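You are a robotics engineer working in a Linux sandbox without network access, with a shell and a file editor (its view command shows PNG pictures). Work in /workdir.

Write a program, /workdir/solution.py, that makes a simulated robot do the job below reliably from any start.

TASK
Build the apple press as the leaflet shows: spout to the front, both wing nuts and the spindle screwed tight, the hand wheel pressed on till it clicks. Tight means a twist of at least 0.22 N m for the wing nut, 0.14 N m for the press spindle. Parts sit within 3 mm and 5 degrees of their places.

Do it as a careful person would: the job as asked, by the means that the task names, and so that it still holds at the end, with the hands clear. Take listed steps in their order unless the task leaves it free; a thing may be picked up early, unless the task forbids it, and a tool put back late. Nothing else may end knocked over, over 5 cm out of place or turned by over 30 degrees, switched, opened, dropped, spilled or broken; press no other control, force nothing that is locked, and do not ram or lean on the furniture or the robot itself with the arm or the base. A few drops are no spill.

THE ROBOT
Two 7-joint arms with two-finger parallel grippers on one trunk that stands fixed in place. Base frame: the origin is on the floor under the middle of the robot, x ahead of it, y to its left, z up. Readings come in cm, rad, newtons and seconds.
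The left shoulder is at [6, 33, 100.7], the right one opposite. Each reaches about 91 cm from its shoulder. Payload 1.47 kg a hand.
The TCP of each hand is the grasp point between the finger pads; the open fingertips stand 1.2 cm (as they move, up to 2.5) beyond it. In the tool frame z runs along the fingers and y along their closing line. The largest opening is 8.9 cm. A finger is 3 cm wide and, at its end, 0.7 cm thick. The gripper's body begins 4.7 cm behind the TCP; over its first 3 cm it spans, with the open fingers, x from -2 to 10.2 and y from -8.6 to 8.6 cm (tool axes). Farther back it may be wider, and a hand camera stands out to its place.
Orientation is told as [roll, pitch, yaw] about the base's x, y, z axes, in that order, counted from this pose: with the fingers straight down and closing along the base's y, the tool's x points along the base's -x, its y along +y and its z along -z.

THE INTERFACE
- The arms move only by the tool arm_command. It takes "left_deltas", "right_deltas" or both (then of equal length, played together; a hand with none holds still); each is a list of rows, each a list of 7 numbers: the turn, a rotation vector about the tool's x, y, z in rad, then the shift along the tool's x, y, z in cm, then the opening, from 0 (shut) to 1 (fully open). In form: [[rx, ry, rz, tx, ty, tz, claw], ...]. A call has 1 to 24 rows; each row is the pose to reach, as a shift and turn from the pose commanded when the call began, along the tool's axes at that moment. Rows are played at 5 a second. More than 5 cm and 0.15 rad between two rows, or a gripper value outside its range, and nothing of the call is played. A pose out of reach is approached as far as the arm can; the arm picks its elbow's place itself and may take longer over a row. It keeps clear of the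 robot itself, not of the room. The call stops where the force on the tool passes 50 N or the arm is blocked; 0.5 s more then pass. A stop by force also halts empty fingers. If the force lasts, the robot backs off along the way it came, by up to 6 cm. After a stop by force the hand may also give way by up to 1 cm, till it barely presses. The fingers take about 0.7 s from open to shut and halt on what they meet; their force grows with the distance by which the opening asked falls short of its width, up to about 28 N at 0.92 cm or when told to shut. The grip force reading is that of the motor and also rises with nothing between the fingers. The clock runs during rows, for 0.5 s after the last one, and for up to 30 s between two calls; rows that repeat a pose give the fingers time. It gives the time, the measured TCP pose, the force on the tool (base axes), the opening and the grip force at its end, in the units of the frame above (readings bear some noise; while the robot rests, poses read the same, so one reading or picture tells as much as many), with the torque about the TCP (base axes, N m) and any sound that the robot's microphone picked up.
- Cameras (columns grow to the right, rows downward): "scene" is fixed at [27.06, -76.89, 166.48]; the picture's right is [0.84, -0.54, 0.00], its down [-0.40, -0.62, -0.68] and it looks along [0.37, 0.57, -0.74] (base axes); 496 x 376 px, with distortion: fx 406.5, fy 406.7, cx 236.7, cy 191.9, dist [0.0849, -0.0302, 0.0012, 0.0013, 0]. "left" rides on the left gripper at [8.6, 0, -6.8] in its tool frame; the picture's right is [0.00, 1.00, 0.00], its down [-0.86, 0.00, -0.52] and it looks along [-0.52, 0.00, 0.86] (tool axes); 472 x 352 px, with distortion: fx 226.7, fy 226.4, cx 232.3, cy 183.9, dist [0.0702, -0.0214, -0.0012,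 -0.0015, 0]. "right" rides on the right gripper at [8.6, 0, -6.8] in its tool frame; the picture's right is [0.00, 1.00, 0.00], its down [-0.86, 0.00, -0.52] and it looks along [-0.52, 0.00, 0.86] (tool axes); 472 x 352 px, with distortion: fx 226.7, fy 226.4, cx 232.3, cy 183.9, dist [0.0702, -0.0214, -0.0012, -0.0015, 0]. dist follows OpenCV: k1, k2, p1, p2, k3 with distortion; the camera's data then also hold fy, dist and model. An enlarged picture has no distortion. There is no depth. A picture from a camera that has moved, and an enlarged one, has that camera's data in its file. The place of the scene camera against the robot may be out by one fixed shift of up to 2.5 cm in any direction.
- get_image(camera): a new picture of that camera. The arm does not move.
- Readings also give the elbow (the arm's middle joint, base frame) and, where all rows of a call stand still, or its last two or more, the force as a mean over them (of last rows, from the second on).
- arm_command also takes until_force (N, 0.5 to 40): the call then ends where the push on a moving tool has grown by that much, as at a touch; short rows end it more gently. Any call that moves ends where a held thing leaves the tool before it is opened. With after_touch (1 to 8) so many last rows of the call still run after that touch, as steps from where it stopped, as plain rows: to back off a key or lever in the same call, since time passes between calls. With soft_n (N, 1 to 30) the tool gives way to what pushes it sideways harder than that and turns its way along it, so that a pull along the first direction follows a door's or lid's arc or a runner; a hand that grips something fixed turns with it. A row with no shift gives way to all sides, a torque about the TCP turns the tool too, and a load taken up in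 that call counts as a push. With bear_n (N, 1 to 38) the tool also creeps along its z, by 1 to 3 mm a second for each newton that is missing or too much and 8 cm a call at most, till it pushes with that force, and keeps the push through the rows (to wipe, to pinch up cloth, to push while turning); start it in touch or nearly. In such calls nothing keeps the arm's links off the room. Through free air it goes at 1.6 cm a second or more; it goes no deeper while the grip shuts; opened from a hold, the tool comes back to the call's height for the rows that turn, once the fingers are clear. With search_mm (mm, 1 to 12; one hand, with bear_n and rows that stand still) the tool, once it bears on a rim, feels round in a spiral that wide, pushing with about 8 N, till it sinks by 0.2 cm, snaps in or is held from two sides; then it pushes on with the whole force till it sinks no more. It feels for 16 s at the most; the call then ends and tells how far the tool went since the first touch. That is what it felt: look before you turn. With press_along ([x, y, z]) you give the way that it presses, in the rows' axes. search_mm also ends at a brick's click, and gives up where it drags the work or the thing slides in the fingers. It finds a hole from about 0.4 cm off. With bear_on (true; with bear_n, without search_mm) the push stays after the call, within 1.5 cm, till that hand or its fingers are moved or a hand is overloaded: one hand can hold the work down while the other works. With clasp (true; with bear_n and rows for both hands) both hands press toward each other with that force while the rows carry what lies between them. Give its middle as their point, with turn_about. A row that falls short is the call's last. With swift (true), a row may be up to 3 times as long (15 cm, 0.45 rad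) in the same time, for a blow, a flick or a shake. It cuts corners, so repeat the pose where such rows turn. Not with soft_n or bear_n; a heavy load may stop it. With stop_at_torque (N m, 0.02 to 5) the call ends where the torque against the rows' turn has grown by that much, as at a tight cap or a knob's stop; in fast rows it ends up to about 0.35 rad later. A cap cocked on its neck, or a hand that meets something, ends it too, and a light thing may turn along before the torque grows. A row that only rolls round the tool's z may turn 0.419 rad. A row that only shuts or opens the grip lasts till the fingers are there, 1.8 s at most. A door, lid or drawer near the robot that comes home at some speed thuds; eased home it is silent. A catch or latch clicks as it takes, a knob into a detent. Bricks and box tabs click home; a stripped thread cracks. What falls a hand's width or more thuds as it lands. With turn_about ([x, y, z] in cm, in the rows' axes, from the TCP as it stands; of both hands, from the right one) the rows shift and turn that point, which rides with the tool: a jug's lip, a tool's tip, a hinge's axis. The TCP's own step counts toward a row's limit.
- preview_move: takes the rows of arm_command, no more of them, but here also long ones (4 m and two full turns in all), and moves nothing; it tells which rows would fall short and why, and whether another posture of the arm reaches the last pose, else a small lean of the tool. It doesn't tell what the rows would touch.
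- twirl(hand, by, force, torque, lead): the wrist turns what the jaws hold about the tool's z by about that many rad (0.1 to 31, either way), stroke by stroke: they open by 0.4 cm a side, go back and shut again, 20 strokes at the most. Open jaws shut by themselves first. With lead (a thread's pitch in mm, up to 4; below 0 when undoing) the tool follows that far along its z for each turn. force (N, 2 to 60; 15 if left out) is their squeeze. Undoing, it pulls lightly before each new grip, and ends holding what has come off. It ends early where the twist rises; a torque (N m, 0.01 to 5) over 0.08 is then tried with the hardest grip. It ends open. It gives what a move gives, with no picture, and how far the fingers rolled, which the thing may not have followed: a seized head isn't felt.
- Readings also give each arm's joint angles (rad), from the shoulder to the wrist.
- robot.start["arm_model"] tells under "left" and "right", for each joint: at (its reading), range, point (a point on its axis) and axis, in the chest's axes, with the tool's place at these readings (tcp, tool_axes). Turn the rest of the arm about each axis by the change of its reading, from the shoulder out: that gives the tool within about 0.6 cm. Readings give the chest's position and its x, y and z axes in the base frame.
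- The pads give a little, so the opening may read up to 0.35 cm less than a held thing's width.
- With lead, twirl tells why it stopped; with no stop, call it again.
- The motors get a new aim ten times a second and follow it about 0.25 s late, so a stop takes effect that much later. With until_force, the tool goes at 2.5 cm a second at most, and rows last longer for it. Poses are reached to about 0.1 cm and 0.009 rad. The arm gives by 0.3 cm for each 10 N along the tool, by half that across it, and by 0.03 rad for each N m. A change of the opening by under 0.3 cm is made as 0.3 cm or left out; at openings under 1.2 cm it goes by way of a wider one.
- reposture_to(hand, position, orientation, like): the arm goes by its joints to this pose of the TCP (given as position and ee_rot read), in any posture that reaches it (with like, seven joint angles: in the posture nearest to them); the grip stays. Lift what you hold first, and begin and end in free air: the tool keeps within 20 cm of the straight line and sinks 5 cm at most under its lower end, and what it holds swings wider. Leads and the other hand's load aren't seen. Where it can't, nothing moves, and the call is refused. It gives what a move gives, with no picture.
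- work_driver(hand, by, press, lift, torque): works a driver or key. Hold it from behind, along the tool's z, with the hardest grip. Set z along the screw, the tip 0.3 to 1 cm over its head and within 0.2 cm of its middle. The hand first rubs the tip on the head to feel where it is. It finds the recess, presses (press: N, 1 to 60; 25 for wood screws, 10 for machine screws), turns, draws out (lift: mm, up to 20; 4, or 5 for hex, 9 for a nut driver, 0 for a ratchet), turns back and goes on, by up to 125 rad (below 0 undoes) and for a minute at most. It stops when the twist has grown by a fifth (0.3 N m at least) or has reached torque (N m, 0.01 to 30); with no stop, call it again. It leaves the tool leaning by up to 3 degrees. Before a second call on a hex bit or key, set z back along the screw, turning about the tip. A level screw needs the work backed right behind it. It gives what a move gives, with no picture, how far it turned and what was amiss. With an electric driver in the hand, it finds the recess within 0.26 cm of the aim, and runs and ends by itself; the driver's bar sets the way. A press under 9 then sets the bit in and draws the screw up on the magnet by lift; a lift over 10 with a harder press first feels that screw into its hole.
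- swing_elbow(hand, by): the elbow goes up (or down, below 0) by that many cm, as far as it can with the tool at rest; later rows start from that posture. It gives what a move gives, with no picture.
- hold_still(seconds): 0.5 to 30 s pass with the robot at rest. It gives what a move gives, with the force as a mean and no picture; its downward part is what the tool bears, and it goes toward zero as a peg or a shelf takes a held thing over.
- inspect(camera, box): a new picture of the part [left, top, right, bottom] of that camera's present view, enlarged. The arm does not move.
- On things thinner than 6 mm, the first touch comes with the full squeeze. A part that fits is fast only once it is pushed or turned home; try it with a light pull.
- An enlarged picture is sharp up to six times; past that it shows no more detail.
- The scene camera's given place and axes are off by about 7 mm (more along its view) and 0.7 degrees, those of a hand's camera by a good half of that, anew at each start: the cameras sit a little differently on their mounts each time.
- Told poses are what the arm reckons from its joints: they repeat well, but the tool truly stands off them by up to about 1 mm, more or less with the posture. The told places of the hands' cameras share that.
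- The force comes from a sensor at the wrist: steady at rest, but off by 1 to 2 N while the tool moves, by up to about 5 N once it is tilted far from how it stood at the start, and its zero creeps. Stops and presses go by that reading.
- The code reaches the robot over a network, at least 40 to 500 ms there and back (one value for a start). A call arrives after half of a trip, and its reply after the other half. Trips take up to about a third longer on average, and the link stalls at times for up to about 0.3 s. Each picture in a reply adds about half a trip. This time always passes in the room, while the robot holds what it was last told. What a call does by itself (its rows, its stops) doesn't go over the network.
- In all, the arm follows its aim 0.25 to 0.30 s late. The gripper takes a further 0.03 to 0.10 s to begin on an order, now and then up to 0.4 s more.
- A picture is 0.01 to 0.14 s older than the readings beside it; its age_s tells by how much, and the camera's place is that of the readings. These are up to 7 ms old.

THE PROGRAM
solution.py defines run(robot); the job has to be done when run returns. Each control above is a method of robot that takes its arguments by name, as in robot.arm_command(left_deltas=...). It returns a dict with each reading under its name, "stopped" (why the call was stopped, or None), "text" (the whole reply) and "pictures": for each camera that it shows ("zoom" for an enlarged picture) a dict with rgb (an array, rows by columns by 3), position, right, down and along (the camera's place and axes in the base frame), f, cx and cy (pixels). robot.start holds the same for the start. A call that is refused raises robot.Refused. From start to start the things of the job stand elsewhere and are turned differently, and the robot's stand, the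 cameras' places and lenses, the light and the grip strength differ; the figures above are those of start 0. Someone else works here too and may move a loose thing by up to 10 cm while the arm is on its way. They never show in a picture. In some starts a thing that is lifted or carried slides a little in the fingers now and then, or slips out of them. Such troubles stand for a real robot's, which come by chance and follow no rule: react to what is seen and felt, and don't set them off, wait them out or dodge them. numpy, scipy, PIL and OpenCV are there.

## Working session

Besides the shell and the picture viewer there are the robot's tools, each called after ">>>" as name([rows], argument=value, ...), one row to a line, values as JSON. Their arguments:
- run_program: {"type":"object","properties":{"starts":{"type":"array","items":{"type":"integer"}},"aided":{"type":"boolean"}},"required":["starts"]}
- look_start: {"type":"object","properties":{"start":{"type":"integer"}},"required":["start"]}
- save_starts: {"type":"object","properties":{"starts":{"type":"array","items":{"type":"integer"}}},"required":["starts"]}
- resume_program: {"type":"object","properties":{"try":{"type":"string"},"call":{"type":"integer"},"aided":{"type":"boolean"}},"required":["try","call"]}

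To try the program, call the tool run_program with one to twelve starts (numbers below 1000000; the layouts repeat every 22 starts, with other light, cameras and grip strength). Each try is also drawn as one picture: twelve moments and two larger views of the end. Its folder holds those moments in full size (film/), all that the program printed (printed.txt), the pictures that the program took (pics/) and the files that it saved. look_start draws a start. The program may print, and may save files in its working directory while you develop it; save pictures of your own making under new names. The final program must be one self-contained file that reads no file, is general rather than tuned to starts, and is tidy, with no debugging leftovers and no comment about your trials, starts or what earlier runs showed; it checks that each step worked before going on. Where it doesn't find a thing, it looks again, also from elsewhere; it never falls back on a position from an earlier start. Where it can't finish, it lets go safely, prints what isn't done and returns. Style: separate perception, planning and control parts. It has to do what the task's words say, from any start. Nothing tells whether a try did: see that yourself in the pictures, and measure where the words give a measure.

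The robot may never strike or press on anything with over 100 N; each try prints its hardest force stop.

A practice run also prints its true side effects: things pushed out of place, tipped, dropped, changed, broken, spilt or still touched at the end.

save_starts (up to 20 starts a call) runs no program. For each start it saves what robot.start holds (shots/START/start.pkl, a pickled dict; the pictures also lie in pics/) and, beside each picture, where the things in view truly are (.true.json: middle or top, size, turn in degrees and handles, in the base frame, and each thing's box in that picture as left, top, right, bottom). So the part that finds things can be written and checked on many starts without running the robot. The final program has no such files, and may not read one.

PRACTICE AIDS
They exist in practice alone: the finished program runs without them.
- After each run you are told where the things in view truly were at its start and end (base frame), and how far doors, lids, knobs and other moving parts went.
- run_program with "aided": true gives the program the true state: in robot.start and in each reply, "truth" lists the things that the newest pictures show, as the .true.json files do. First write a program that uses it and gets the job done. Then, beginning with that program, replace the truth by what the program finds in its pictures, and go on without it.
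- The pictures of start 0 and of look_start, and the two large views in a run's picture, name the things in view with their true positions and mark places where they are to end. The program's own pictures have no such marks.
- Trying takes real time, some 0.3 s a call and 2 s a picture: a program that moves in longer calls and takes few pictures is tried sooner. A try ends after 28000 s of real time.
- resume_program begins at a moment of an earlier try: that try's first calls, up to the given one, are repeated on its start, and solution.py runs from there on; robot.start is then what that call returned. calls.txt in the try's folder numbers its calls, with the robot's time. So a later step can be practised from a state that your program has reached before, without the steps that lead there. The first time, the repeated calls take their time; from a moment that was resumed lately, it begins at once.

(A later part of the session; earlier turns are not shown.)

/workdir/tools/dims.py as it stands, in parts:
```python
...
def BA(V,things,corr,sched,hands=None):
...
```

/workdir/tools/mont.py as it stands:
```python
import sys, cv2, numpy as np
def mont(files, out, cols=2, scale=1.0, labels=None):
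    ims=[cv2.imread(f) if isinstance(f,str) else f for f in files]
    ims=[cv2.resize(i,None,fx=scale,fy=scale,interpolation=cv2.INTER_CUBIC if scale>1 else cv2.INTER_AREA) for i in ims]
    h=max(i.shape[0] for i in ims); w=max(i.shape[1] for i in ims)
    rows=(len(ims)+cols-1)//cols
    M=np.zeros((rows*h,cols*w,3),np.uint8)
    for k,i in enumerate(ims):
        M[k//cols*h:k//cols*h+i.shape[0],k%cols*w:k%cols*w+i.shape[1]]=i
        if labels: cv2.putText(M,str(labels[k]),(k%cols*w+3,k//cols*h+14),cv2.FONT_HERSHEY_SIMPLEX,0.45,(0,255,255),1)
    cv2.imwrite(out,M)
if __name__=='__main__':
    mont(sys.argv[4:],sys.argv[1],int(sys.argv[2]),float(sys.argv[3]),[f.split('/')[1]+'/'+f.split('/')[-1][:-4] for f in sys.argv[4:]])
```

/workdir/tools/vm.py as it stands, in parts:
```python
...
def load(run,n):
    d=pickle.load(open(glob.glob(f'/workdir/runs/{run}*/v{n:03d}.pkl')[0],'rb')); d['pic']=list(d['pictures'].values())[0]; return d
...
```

>>> run_program(starts=[0,1,2,3,4,5,6,7,8,9,10,11])

```text
start 0: the program ran to its end; ended at 94 s after 80 calls; force stops 0; side effects: none; picture: runs/007_start0/film.png
truly, at the start (base frame, cm): apple press base middle [72.4, -10.9, 82.9], turned 94.0 degrees; juice pan middle [80.3, 15.4, 75.2], turned -83.0 degrees; basket disc middle [79.8, -34.1, 75.6], turned -89.0 degrees; basket stave middle [52.5, 25.3, 78.3], turned -88.0 degrees; basket stave middle [52.6, 20.7, 78.3], turned -88.0 degrees; basket stave middle [52.8, 16.1, 78.3], turned -88.0 degrees; basket stave middle [52.9, 11.5, 78.3], turned -88.0 degrees; basket stave middle [58.9, 25.5, 78.3], turned -88.0 degrees; basket stave middle [59.0, 20.9, 78.3], turned -88.0 degrees; basket stave middle [59.2, 16.3, 78.3], turned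 -88.0 degrees; basket stave middle [59.3, 11.7, 78.3], turned -88.0 degrees; basket hoop middle [85.1, -52.9, 74.8], turned 51.0 degrees; pressing plate middle [70.4, 37.3, 77.1], turned 35.0 degrees; cross beam middle [57.4, -6.3, 75.6], turned 87.0 degrees; brass spacer middle [67.6, -33.7, 76.0], turned -13.0 degrees; brass spacer middle [86.0, -14.4, 76.0], turned 73.0 degrees
truly, at the end (base frame, cm): apple press base middle [72.4, -10.9, 82.9], turned 94.0 degrees; juice pan middle [80.3, 15.4, 75.2], turned -83.0 degrees; basket disc middle [79.8, -34.1, 75.6], turned -89.0 degrees; basket stave middle [52.5, 25.3, 78.3], turned -88.0 degrees; basket stave middle [52.6, 20.7, 78.3], turned -88.0 degrees; basket stave middle [52.8, 16.1, 78.3], turned -88.0 degrees; basket stave middle [52.9, 11.5, 78.3], turned -88.0 degrees; basket stave middle [58.9, 25.5, 78.3], turned -88.0 degrees; basket stave middle [59.0, 20.9, 78.3], turned -88.0 degrees; basket stave middle [59.2, 16.3, 78.3], turned -88.0 degrees; basket stave middle [59.3, 11.7, 78.3], turned -88.0 degrees; basket hoop middle [85.1, -52.9, 74.8], turned 51.0 degrees; pressing plate middle [70.4, 37.3, 77.1], turned 35.0 degrees; cross beam middle [57.4, -6.3, 75.6], turned 87.0 degrees; brass spacer middle [67.6, -33.7, 76.0], turned -13.0 degrees; brass spacer middle [86.0, -14.4, 76.0], turned 73.0 degrees
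refused left [75.55135958 18.         99.1905185 ] it found no way there; nothing moved
refused right [ 79.55135958 -32.          99.1905185 ] it found no way there; nothing moved

start 1: the program ran to its end; ended at 118 s after 80 calls; force stops 0; side effects: none; picture: runs/007_start1/film.png
truly, at the start (base frame, cm): apple press base middle [70.2, -14.6, 82.9], turned -85.0 degrees; juice pan middle [79.8, 10.2, 75.2], turned -93.0 degrees; basket disc middle [80.9, -37.3, 75.6], turned -90.0 degrees; basket stave middle [53.1, 19.1, 78.3], turned -86.0 degrees; basket stave middle [53.4, 14.5, 78.3], turned -86.0 degrees; basket stave middle [53.7, 10.0, 78.3], turned -86.0 degrees; basket stave middle [54.0, 5.4, 78.3], turned -86.0 degrees; basket stave middle [59.5, 19.5, 78.3], turned -86.0 degrees; basket stave middle [59.8, 15.0, 78.3], turned -86.0 degrees; basket stave middle [60.1, 10.4, 78.3], turned -86.0 degrees; basket stave middle [60.4, 5.8, 78.3], turned -86.0 degrees; basket hoop middle [85.3, -56.8, 74.8], turned -99.0 degrees; pressing plate middle [69.7, 30.7, 77.1], turned -158.0 degrees; cross beam middle [55.7, -15.0, 75.6], turned -92.0 degrees; brass spacer middle [65.3, -35.0, 76.0], turned -145.0 degrees; brass spacer middle [86.8, -23.5, 76.0], turned 39.0 degrees
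truly, at the end (base frame, cm): apple press base middle [70.2, -14.6, 82.9], turned -85.0 degrees; juice pan middle [79.8, 10.2, 75.2], turned -93.0 degrees; basket disc middle [80.9, -37.3, 75.6], turned -90.0 degrees; basket stave middle [53.1, 19.1, 78.3], turned -86.0 degrees; basket stave middle [53.4, 14.5, 78.3], turned -86.0 degrees; basket stave middle [53.7, 10.0, 78.3], turned -86.0 degrees; basket stave middle [54.0, 5.4, 78.3], turned -86.0 degrees; basket stave middle [59.5, 19.5, 78.3], turned -86.0 degrees; basket stave middle [59.8, 15.0, 78.3], turned -86.0 degrees; basket stave middle [60.1, 10.4, 78.3], turned -86.0 degrees; basket stave middle [60.4, 5.8, 78.3], turned -86.0 degrees; basket hoop middle [85.3, -56.8, 74.8], turned -99.0 degrees; pressing plate middle [69.7, 30.7, 77.1], turned -158.0 degrees; cross beam middle [55.7, -15.0, 75.6], turned -92.0 degrees; brass spacer middle [65.3, -35.0, 76.0], turned -145.0 degrees; brass spacer middle [86.8, -23.5, 76.0], turned 39.0 degrees
refused left [75.55135958 18.         99.1905185 ] it found no way there; nothing moved
refused right [ 79.55135958 -32.          99.1905185 ] it found no way there; nothing moved

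start 2: the program ran to its end; ended at 91 s after 80 calls; force stops 0; side effects: none; picture: runs/007_start2/film.png
truly, at the start (base frame, cm): apple press base middle [71.1, -10.1, 82.9], turned -81.0 degrees; juice pan middle [75.6, 19.5, 75.2], turned -103.0 degrees; basket disc middle [80.2, -32.6, 75.6], turned -88.0 degrees; basket stave middle [53.3, 28.4, 78.3], turned -86.0 degrees; basket stave middle [53.6, 23.8, 78.3], turned -86.0 degrees; basket stave middle [53.9, 19.2, 78.3], turned -86.0 degrees; basket stave middle [54.2, 14.7, 78.3], turned -86.0 degrees; basket stave middle [59.6, 28.9, 78.3], turned -86.0 degrees; basket stave middle [60.0, 24.3, 78.3], turned -86.0 degrees; basket stave middle [60.3, 19.7, 78.3], turned -86.0 degrees; basket stave middle [60.6, 15.1, 78.3], turned -86.0 degrees; basket hoop middle [83.7, -53.4, 74.8], turned 161.0 degrees; pressing plate middle [75.5, 38.5, 77.1], turned 138.0 degrees; cross beam middle [54.4, -8.0, 75.6], turned -96.0 degrees; brass spacer middle [52.5, -33.6, 76.0], turned 62.0 degrees; brass spacer middle [69.2, -33.9, 76.0], turned 6.0 degrees
truly, at the end (base frame, cm): apple press base middle [71.1, -10.1, 82.9], turned -81.0 degrees; juice pan middle [75.6, 19.5, 75.2], turned -103.0 degrees; basket disc middle [80.2, -32.6, 75.6], turned -88.0 degrees; basket stave middle [53.3, 28.4, 78.3], turned -86.0 degrees; basket stave middle [53.6, 23.8, 78.3], turned -86.0 degrees; basket stave middle [53.9, 19.2, 78.3], turned -86.0 degrees; basket stave middle [54.2, 14.7, 78.3], turned -86.0 degrees; basket stave middle [59.6, 28.9, 78.3], turned -86.0 degrees; basket stave middle [60.0, 24.3, 78.3], turned -86.0 degrees; basket stave middle [60.3, 19.7, 78.3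], turned -86.0 degrees; basket stave middle [60.6, 15.1, 78.3], turned -86.0 degrees; basket hoop middle [83.7, -53.4, 74.8], turned 161.0 degrees; pressing plate middle [75.5, 38.5, 77.1], turned 138.0 degrees; cross beam middle [54.4, -8.0, 75.6], turned -96.0 degrees; brass spacer middle [52.5, -33.6, 76.0], turned 62.0 degrees; brass spacer middle [69.2, -33.9, 76.0], turned 6.0 degrees
refused left [75.55135958 18.         99.1905185 ] it found no way there; nothing moved
refused right [ 79.55135958 -32.          99.1905185 ] it found no way there; nothing moved

start 3: the program ran to its end; ended at 107 s after 80 calls; force stops 0; side effects: none; picture: runs/007_start3/film.png
truly, at the start (base frame, cm): apple press base middle [72.8, -8.8, 82.9], turned -89.0 degrees; juice pan middle [76.2, 18.9, 75.2], turned -95.0 degrees; basket disc middle [77.3, -31.0, 75.6], turned -85.0 degrees; basket stave middle [53.9, 23.7, 78.3], turned -86.0 degrees; basket stave middle [54.2, 19.1, 78.3], turned -86.0 degrees; basket stave middle [54.5, 14.5, 78.3], turned -86.0 degrees; basket stave middle [54.8, 10.0, 78.3], turned -86.0 degrees; basket stave middle [60.3, 24.1, 78.3], turned -86.0 degrees; basket stave middle [60.6, 19.6, 78.3], turned -86.0 degrees; basket stave middle [60.9, 15.0, 78.3], turned -86.0 degrees; basket stave middle [61.2, 10.4, 78.3], turned -86.0 degrees; basket hoop middle [86.4, -58.8, 74.8], turned 149.0 degrees; pressing plate middle [63.8, 35.2, 77.1], turned 3.0 degrees; cross beam middle [53.4, -9.0, 75.6], turned -93.0 degrees; brass spacer middle [52.3, -32.4, 76.0], turned 38.0 degrees; brass spacer middle [71.1, -46.6, 76.0], turned -160.0 degrees
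truly, at the end (base frame, cm): apple press base middle [72.8, -8.8, 82.9], turned -89.0 degrees; juice pan middle [76.2, 18.9, 75.2], turned -95.0 degrees; basket disc middle [77.3, -31.0, 75.6], turned -85.0 degrees; basket stave middle [53.9, 23.7, 78.3], turned -86.0 degrees; basket stave middle [54.2, 19.1, 78.3], turned -86.0 degrees; basket stave middle [54.5, 14.5, 78.3], turned -86.0 degrees; basket stave middle [54.8, 10.0, 78.3], turned -86.0 degrees; basket stave middle [60.3, 24.1, 78.3], turned -86.0 degrees; basket stave middle [60.6, 19.6, 78.3], turned -86.0 degrees; basket stave middle [60.9, 15.0, 78.3], turned -86.0 degrees; basket stave middle [61.2, 10.4, 78.3], turned -86.0 degrees; basket hoop middle [86.4, -58.8, 74.8], turned 149.0 degrees; pressing plate middle [63.8, 35.2, 77.1], turned 3.0 degrees; cross beam middle [53.4, -9.0, 75.6], turned -93.0 degrees; brass spacer middle [52.3, -32.4, 76.0], turned 38.0 degrees; brass spacer middle [71.1, -46.6, 76.0], turned -160.0 degrees
refused left [75.55135958 18.         99.1905185 ] it found no way there; nothing moved
refused right [ 79.55135958 -32.          99.1905185 ] it found no way there; nothing moved

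start 4: the program ran to its end; ended at 116 s after 80 calls; force stops 0; side effects: none; picture: runs/007_start4/film.png
truly, at the start (base frame, cm): apple press base middle [72.5, -18.5, 82.9], turned 0.0 degrees; juice pan middle [82.3, 7.8, 75.2], turned -96.0 degrees; basket disc middle [79.3, -40.0, 75.6], turned -84.0 degrees; basket stave middle [57.0, 19.8, 78.3], turned -97.0 degrees; basket stave middle [56.5, 15.2, 78.3], turned -97.0 degrees; basket stave middle [55.9, 10.6, 78.3], turned -97.0 degrees; basket stave middle [55.4, 6.1, 78.3], turned -97.0 degrees; basket stave middle [63.4, 19.0, 78.3], turned -97.0 degrees; basket stave middle [62.8, 14.4, 78.3], turned -97.0 degrees; basket stave middle [62.3, 9.9, 78.3], turned -97.0 degrees; basket stave middle [61.7, 5.3, 78.3], turned -97.0 degrees; basket hoop middle [79.2, -60.4, 74.8], turned -108.0 degrees; pressing plate middle [73.3, 29.3, 77.1], turned 94.0 degrees; cross beam middle [52.8, -21.8, 75.6], turned -91.0 degrees; brass spacer middle [61.7, -39.5, 76.0], turned 14.0 degrees; brass spacer middle [65.0, -69.5, 76.0], turned -24.0 degrees
truly, at the end (base frame, cm): apple press base middle [72.5, -18.5, 82.9], turned 0.0 degrees; juice pan middle [82.3, 7.8, 75.2], turned -96.0 degrees; basket disc middle [79.3, -40.0, 75.6], turned -84.0 degrees; basket stave middle [57.0, 19.8, 78.3], turned -97.0 degrees; basket stave middle [56.5, 15.2, 78.3], turned -97.0 degrees; basket stave middle [55.9, 10.6, 78.3], turned -97.0 degrees; basket stave middle [55.4, 6.1, 78.3], turned -97.0 degrees; basket stave middle [63.4, 19.0, 78.3], turned -97.0 degrees; basket stave middle [62.8, 14.4, 78.3], turned -97.0 degrees; basket stave middle [62.3, 9.9, 78.3], turned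 -97.0 degrees; basket stave middle [61.7, 5.3, 78.3], turned -97.0 degrees; basket hoop middle [79.2, -60.4, 74.8], turned -108.0 degrees; pressing plate middle [73.3, 29.3, 77.1], turned 94.0 degrees; cross beam middle [52.8, -21.8, 75.6], turned -91.0 degrees; brass spacer middle [61.7, -39.5, 76.0], turned 14.0 degrees; brass spacer middle [65.0, -69.5, 76.0], turned -24.0 degrees
refused left [75.55135958 18.         99.1905185 ] it found no way there; nothing moved
refused right [ 79.55135958 -32.          99.1905185 ] it found no way there; nothing moved

start 5: the program ran to its end; ended at 97 s after 80 calls; force stops 0; side effects: none; picture: runs/007_start5/film.png
truly, at the start (base frame, cm): apple press base middle [72.5, -11.3, 82.9], turned -89.0 degrees; juice pan middle [72.6, 17.0, 75.2], turned 172.0 degrees; basket disc middle [85.1, -37.4, 75.6], turned 95.0 degrees; basket stave middle [52.6, 26.3, 78.3], turned -88.0 degrees; basket stave middle [52.7, 21.7, 78.3], turned -88.0 degrees; basket stave middle [52.9, 17.1, 78.3], turned -88.0 degrees; basket stave middle [53.0, 12.5, 78.3], turned -88.0 degrees; basket stave middle [59.0, 26.5, 78.3], turned -88.0 degrees; basket stave middle [59.1, 21.9, 78.3], turned -88.0 degrees; basket stave middle [59.3, 17.3, 78.3], turned -88.0 degrees; basket stave middle [59.4, 12.7, 78.3], turned -88.0 degrees; basket hoop middle [74.2, -55.6, 74.8], turned 110.0 degrees; pressing plate middle [64.9, 37.2, 77.1], turned 67.0 degrees; cross beam middle [58.0, -7.7, 75.6], turned -88.0 degrees; brass spacer middle [52.0, -39.7, 76.0], turned -14.0 degrees; brass spacer middle [72.5, -40.6, 76.0], turned -176.0 degrees
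truly, at the end (base frame, cm): apple press base middle [72.5, -11.3, 82.9], turned -89.0 degrees; juice pan middle [72.6, 17.0, 75.2], turned 172.0 degrees; basket disc middle [85.1, -37.4, 75.6], turned 95.0 degrees; basket stave middle [52.6, 26.3, 78.3], turned -88.0 degrees; basket stave middle [52.7, 21.7, 78.3], turned -88.0 degrees; basket stave middle [52.9, 17.1, 78.3], turned -88.0 degrees; basket stave middle [53.0, 12.5, 78.3], turned -88.0 degrees; basket stave middle [59.0, 26.5, 78.3], turned -88.0 degrees; basket stave middle [59.1, 21.9, 78.3], turned -88.0 degrees; basket stave middle [59.3, 17.3, 78.3], turned -88.0 degrees; basket stave middle [59.4, 12.7, 78.3], turned -88.0 degrees; basket hoop middle [74.2, -55.6, 74.8], turned 110.0 degrees; pressing plate middle [64.9, 37.2, 77.1], turned 67.0 degrees; cross beam middle [58.0, -7.7, 75.6], turned -88.0 degrees; brass spacer middle [52.0, -39.7, 76.0], turned -14.0 degrees; brass spacer middle [72.5, -40.6, 76.0], turned -176.0 degrees
refused left [75.55135958 18.         99.1905185 ] it found no way there; nothing moved
refused right [ 79.55135958 -32.          99.1905185 ] it found no way there; nothing moved

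start 6: the program ran to its end; ended at 91 s after 80 calls; force stops 0; side effects: none; picture: runs/007_start6/film.png
truly, at the start (base frame, cm): apple press base middle [72.2, -9.6, 82.9], turned -86.0 degrees; juice pan middle [76.9, 14.5, 75.2], turned -90.0 degrees; basket disc middle [83.0, -32.2, 75.6], turned -93.0 degrees; basket stave middle [54.9, 26.9, 78.3], turned -81.0 degrees; basket stave middle [55.6, 22.3, 78.3], turned -81.0 degrees; basket stave middle [56.3, 17.8, 78.3], turned -81.0 degrees; basket stave middle [57.0, 13.2, 78.3], turned -81.0 degrees; basket stave middle [61.2, 27.9, 78.3], turned -81.0 degrees; basket stave middle [61.9, 23.3, 78.3], turned -81.0 degrees; basket stave middle [62.6, 18.8, 78.3], turned -81.0 degrees; basket stave middle [63.4, 14.2, 78.3], turned -81.0 degrees; basket hoop middle [84.0, -51.3, 74.8], turned 9.0 degrees; pressing plate middle [74.7, 32.1, 77.1], turned -7.0 degrees; cross beam middle [56.2, -10.2, 75.6], turned -89.0 degrees; brass spacer middle [51.2, -23.2, 76.0], turned -159.0 degrees; brass spacer middle [86.6, -22.7, 76.0], turned -73.0 degrees
truly, at the end (base frame, cm): apple press base middle [72.2, -9.6, 82.9], turned -86.0 degrees; juice pan middle [76.9, 14.5, 75.2], turned -90.0 degrees; basket disc middle [83.0, -32.2, 75.6], turned -93.0 degrees; basket stave middle [54.9, 26.9, 78.3], turned -81.0 degrees; basket stave middle [55.6, 22.3, 78.3], turned -81.0 degrees; basket stave middle [56.3, 17.8, 78.3], turned -81.0 degrees; basket stave middle [57.0, 13.2, 78.3], turned -81.0 degrees; basket stave middle [61.2, 27.9, 78.3], turned -81.0 degrees; basket stave middle [61.9, 23.3, 78.3], turned -81.0 degrees; basket stave middle [62.6, 18.8, 78.3],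 turned -81.0 degrees; basket stave middle [63.4, 14.2, 78.3], turned -81.0 degrees; basket hoop middle [84.0, -51.3, 74.8], turned 9.0 degrees; pressing plate middle [74.7, 32.1, 77.1], turned -7.0 degrees; cross beam middle [56.2, -10.2, 75.6], turned -89.0 degrees; brass spacer middle [51.2, -23.2, 76.0], turned -159.0 degrees; brass spacer middle [86.6, -22.7, 76.0], turned -73.0 degrees
refused left [75.55135958 18.         99.1905185 ] it found no way there; nothing moved
refused right [ 79.55135958 -32.          99.1905185 ] it found no way there; nothing moved

start 7: the program ran to its end; ended at 90 s after 80 calls; force stops 0; side effects: none; picture: runs/007_start7/film.png
truly, at the start (base frame, cm): apple press base middle [70.8, -16.1, 82.9], turned -86.0 degrees; juice pan middle [74.1, 10.5, 75.2], turned -90.0 degrees; basket disc middle [78.2, -39.4, 75.6], turned -94.0 degrees; basket stave middle [53.8, 21.2, 78.3], turned -90.0 degrees; basket stave middle [53.8, 16.6, 78.3], turned -90.0 degrees; basket stave middle [53.9, 12.0, 78.3], turned -90.0 degrees; basket stave middle [53.9, 7.4, 78.3], turned -90.0 degrees; basket stave middle [60.2, 21.2, 78.3], turned -90.0 degrees; basket stave middle [60.2, 16.6, 78.3], turned -90.0 degrees; basket stave middle [60.3, 12.0, 78.3], turned -90.0 degrees; basket stave middle [60.3, 7.4, 78.3], turned -90.0 degrees; basket hoop middle [85.6, -59.6, 74.8], turned -145.0 degrees; pressing plate middle [73.7, 26.3, 77.1], turned -55.0 degrees; cross beam middle [54.2, -11.7, 75.6], turned -82.0 degrees; brass spacer middle [85.6, -22.7, 76.0], turned 58.0 degrees; brass spacer middle [54.3, -27.6, 76.0], turned 97.0 degrees
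truly, at the end (base frame, cm): apple press base middle [70.8, -16.1, 82.9], turned -86.0 degrees; juice pan middle [74.1, 10.5, 75.2], turned -90.0 degrees; basket disc middle [78.2, -39.4, 75.6], turned -94.0 degrees; basket stave middle [53.8, 21.2, 78.3], turned -90.0 degrees; basket stave middle [53.8, 16.6, 78.3], turned -90.0 degrees; basket stave middle [53.9, 12.0, 78.3], turned -90.0 degrees; basket stave middle [53.9, 7.4, 78.3], turned -90.0 degrees; basket stave middle [60.2, 21.2, 78.3], turned -90.0 degrees; basket stave middle [60.2, 16.6, 78.3], turned -90.0 degrees; basket stave middle [60.3, 12.0, 78.3], turned -90.0 degrees; basket stave middle [60.3, 7.4, 78.3], turned -90.0 degrees; basket hoop middle [85.6, -59.6, 74.8], turned -145.0 degrees; pressing plate middle [73.7, 26.3, 77.1], turned -55.0 degrees; cross beam middle [54.2, -11.7, 75.6], turned -82.0 degrees; brass spacer middle [85.6, -22.7, 76.0], turned 58.0 degrees; brass spacer middle [54.3, -27.6, 76.0], turned 97.0 degrees
refused left [75.55135958 18.         99.1905185 ] it found no way there; nothing moved
refused right [ 79.55135958 -32.          99.1905185 ] it found no way there; nothing moved

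start 8: the program ran to its end; ended at 93 s after 80 calls; force stops 0; side effects: none; picture: runs/007_start8/film.png
truly, at the start (base frame, cm): apple press base middle [73.7, -21.5, 82.9], turned -87.0 degrees; juice pan middle [76.9, 5.1, 75.2], turned -97.0 degrees; basket disc middle [76.2, -43.2, 75.6], turned -89.0 degrees; basket stave middle [54.6, 14.4, 78.3], turned -84.0 degrees; basket stave middle [55.1, 9.8, 78.3], turned -84.0 degrees; basket stave middle [55.5, 5.2, 78.3], turned -84.0 degrees; basket stave middle [56.0, 0.7, 78.3], turned -84.0 degrees; basket stave middle [61.0, 15.0, 78.3], turned -84.0 degrees; basket stave middle [61.5, 10.5, 78.3], turned -84.0 degrees; basket stave middle [61.9, 5.9, 78.3], turned -84.0 degrees; basket stave middle [62.4, 1.3, 78.3], turned -84.0 degrees; basket hoop middle [77.0, -66.7, 74.8], turned -62.0 degrees; pressing plate middle [86.0, 25.8, 77.1], turned -81.0 degrees; cross beam middle [56.7, -18.1, 75.6], turned -94.0 degrees; brass spacer middle [50.3, -24.0, 76.0], turned -116.0 degrees; brass spacer middle [56.5, -70.0, 76.0], turned 81.0 degrees
truly, at the end (base frame, cm): apple press base middle [73.7, -21.5, 82.9], turned -87.0 degrees; juice pan middle [76.9, 5.1, 75.2], turned -97.0 degrees; basket disc middle [76.2, -43.2, 75.6], turned -89.0 degrees; basket stave middle [54.6, 14.4, 78.3], turned -84.0 degrees; basket stave middle [55.1, 9.8, 78.3], turned -84.0 degrees; basket stave middle [55.5, 5.2, 78.3], turned -84.0 degrees; basket stave middle [56.0, 0.7, 78.3], turned -84.0 degrees; basket stave middle [61.0, 15.0, 78.3], turned -84.0 degrees; basket stave middle [61.5, 10.5, 78.3], turned -84.0 degrees; basket stave middle [61.9, 5.9, 78.3], turned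 -84.0 degrees; basket stave middle [62.4, 1.3, 78.3], turned -84.0 degrees; basket hoop middle [77.0, -66.7, 74.8], turned -62.0 degrees; pressing plate middle [86.0, 25.8, 77.1], turned -81.0 degrees; cross beam middle [56.7, -18.1, 75.6], turned -94.0 degrees; brass spacer middle [50.3, -24.0, 76.0], turned -116.0 degrees; brass spacer middle [56.5, -70.0, 76.0], turned 81.0 degrees
refused left [75.55135958 18.         99.1905185 ] it found no way there; nothing moved
refused right [ 79.55135958 -32.          99.1905185 ] it found no way there; nothing moved

start 9: the program ran to its end; ended at 91 s after 80 calls; force stops 0; side effects: none; picture: runs/007_start9/film.png
truly, at the start (base frame, cm): apple press base middle [74.2, -10.1, 82.9], turned -90.0 degrees; juice pan middle [76.7, 13.5, 75.2], turned -91.0 degrees; basket disc middle [82.8, -35.1, 75.6], turned -85.0 degrees; basket stave middle [55.4, 26.6, 78.3], turned -100.0 degrees; basket stave middle [54.6, 22.1, 78.3], turned -100.0 degrees; basket stave middle [53.8, 17.5, 78.3], turned -100.0 degrees; basket stave middle [53.0, 13.0, 78.3], turned -100.0 degrees; basket stave middle [61.7, 25.5, 78.3], turned -100.0 degrees; basket stave middle [60.9, 20.9, 78.3], turned -100.0 degrees; basket stave middle [60.1, 16.4, 78.3], turned -100.0 degrees; basket stave middle [59.3, 11.9, 78.3], turned -100.0 degrees; basket hoop middle [79.9, -54.4, 74.8], turned -55.0 degrees; pressing plate middle [74.5, 30.1, 77.1], turned -86.0 degrees; cross beam middle [52.6, -7.4, 75.6], turned -89.0 degrees; brass spacer middle [64.6, -28.3, 76.0], turned -168.0 degrees; brass spacer middle [59.8, -21.0, 76.0], turned 141.0 degrees
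truly, at the end (base frame, cm): apple press base middle [74.2, -10.1, 82.9], turned -90.0 degrees; juice pan middle [76.7, 13.5, 75.2], turned -91.0 degrees; basket disc middle [82.8, -35.1, 75.6], turned -85.0 degrees; basket stave middle [55.4, 26.6, 78.3], turned -100.0 degrees; basket stave middle [54.6, 22.1, 78.3], turned -100.0 degrees; basket stave middle [53.8, 17.5, 78.3], turned -100.0 degrees; basket stave middle [53.0, 13.0, 78.3], turned -100.0 degrees; basket stave middle [61.7, 25.5, 78.3], turned -100.0 degrees; basket stave middle [60.9, 20.9, 78.3], turned -100.0 degrees; basket stave middle [60.1, 16.4, 78.3], turned -100.0 degrees; basket stave middle [59.3, 11.9, 78.3], turned -100.0 degrees; basket hoop middle [79.9, -54.4, 74.8], turned -55.0 degrees; pressing plate middle [74.5, 30.1, 77.1], turned -86.0 degrees; cross beam middle [52.6, -7.4, 75.6], turned -89.0 degrees; brass spacer middle [64.6, -28.3, 76.0], turned -168.0 degrees; brass spacer middle [59.8, -21.0, 76.0], turned 141.0 degrees
refused left [75.55135958 18.         99.1905185 ] it found no way there; nothing moved
refused right [ 79.55135958 -32.          99.1905185 ] it found no way there; nothing moved

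start 10: the program ran to its end; ended at 109 s after 80 calls; force stops 0; side effects: none; picture: runs/007_start10/film.png
truly, at the start (base frame, cm): apple press base middle [73.6, -13.7, 82.9], turned -93.0 degrees; juice pan middle [76.5, 14.3, 75.2], turned -88.0 degrees; basket disc middle [78.1, -37.9, 75.6], turned 171.0 degrees; basket stave middle [53.8, 19.8, 78.3], turned -89.0 degrees; basket stave middle [53.9, 15.2, 78.3], turned -89.0 degrees; basket stave middle [54.0, 10.6, 78.3], turned -89.0 degrees; basket stave middle [54.1, 6.0, 78.3], turned -89.0 degrees; basket stave middle [60.2, 20.0, 78.3], turned -89.0 degrees; basket stave middle [60.3, 15.4, 78.3], turned -89.0 degrees; basket stave middle [60.4, 10.8, 78.3], turned -89.0 degrees; basket stave middle [60.5, 6.2, 78.3], turned -89.0 degrees; basket hoop middle [80.3, -58.9, 74.8], turned 86.0 degrees; pressing plate middle [72.5, 33.8, 77.1], turned 165.0 degrees; cross beam middle [57.4, -13.7, 75.6], turned 90.0 degrees; brass spacer middle [66.4, -38.3, 76.0], turned 116.0 degrees; brass spacer middle [51.5, -7.9, 76.0], turned -170.0 degrees
truly, at the end (base frame, cm): apple press base middle [73.6, -13.7, 82.9], turned -93.0 degrees; juice pan middle [76.5, 14.3, 75.2], turned -88.0 degrees; basket disc middle [78.1, -37.9, 75.6], turned 171.0 degrees; basket stave middle [53.8, 19.8, 78.3], turned -89.0 degrees; basket stave middle [53.9, 15.2, 78.3], turned -89.0 degrees; basket stave middle [54.0, 10.6, 78.3], turned -89.0 degrees; basket stave middle [54.1, 6.0, 78.3], turned -89.0 degrees; basket stave middle [60.2, 20.0, 78.3], turned -89.0 degrees; basket stave middle [60.3, 15.4, 78.3], turned -89.0 degrees; basket stave middle [60.4, 10.8, 78.3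], turned -89.0 degrees; basket stave middle [60.5, 6.2, 78.3], turned -89.0 degrees; basket hoop middle [80.3, -58.9, 74.8], turned 86.0 degrees; pressing plate middle [72.5, 33.8, 77.1], turned 165.0 degrees; cross beam middle [57.4, -13.7, 75.6], turned 90.0 degrees; brass spacer middle [66.4, -38.3, 76.0], turned 116.0 degrees; brass spacer middle [51.5, -7.9, 76.0], turned -170.0 degrees
refused left [75.55135958 18.         99.1905185 ] it found no way there; nothing moved
refused right [ 79.55135958 -32.          99.1905185 ] it found no way there; nothing moved

start 11: the program ran to its end; ended at 98 s after 80 calls; force stops 0; side effects: none; picture: runs/007_start11/film.png
truly, at the start (base frame, cm): apple press base middle [72.6, -11.1, 82.9], turned -90.0 degrees; juice pan middle [79.3, 16.6, 75.2], turned 101.0 degrees; basket disc middle [81.1, -36.5, 75.6], turned -101.0 degrees; basket stave middle [54.8, 24.0, 78.3], turned -94.0 degrees; basket stave middle [54.5, 19.4, 78.3], turned -94.0 degrees; basket stave middle [54.2, 14.8, 78.3], turned -94.0 degrees; basket stave middle [53.9, 10.2, 78.3], turned -94.0 degrees; basket stave middle [61.2, 23.6, 78.3], turned -94.0 degrees; basket stave middle [60.9, 19.0, 78.3], turned -94.0 degrees; basket stave middle [60.6, 14.4, 78.3], turned -94.0 degrees; basket stave middle [60.3, 9.8, 78.3], turned -94.0 degrees; basket hoop middle [75.4, -56.3, 74.8], turned -166.0 degrees; pressing plate middle [72.3, 37.8, 77.1], turned -117.0 degrees; cross beam middle [57.9, -8.8, 75.6], turned -91.0 degrees; brass spacer middle [63.7, -38.5, 76.0], turned 10.0 degrees; brass spacer middle [52.2, -34.8, 76.0], turned 26.0 degrees
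truly, at the end (base frame, cm): apple press base middle [72.6, -11.1, 82.9], turned -90.0 degrees; juice pan middle [79.3, 16.6, 75.2], turned 101.0 degrees; basket disc middle [81.1, -36.5, 75.6], turned -101.0 degrees; basket stave middle [54.8, 24.0, 78.3], turned -94.0 degrees; basket stave middle [54.5, 19.4, 78.3], turned -94.0 degrees; basket stave middle [54.2, 14.8, 78.3], turned -94.0 degrees; basket stave middle [53.9, 10.2, 78.3], turned -94.0 degrees; basket stave middle [61.2, 23.6, 78.3], turned -94.0 degrees; basket stave middle [60.9, 19.0, 78.3], turned -94.0 degrees; basket stave middle [60.6, 14.4, 78.3], turned -94.0 degrees; basket stave middle [60.3, 9.8, 78.3], turned -94.0 degrees; basket hoop middle [75.4, -56.3, 74.8], turned -166.0 degrees; pressing plate middle [72.3, 37.8, 77.1], turned -117.0 degrees; cross beam middle [57.9, -8.8, 75.6], turned -91.0 degrees; brass spacer middle [63.7, -38.5, 76.0], turned 10.0 degrees; brass spacer middle [52.2, -34.8, 76.0], turned 26.0 degrees
refused left [75.55135958 18.         99.1905185 ] it found no way there; nothing moved
refused right [ 79.55135958 -32.          99.1905185 ] it found no way there; nothing moved
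```

```bash
cd /workdir
cat > tools/bad.py <<'EOF'
import sys; sys.path.insert(0,'/workdir/tools')
import pickle,cv2
from mont import mont
ims=[pickle.load(open(f'/workdir/runs/007_start{s}/v004.pkl','rb'))['pictures']['zoom']['rgb'][:,:,::-1].copy() for s in range(12)]
mont(ims,'/workdir/v/a.png',4,0.9,list(range(12)))
EOF
python3 tools/bad.py; head -30 runs/007_start1/calls.txt | cut -c1-150 | head -12
```

```text
1 4.1 s reposture_to
2 5.6 s hold_still
3 10.1 s reposture_to
4 11.7 s hold_still
5 12.1 s inspect
6 12.7 s inspect
7 13.2 s inspect
8 15.6 s reposture_to
9 17.1 s hold_still
10 17.5 s inspect
11 18.1 s inspect
12 18.6 s inspect
```

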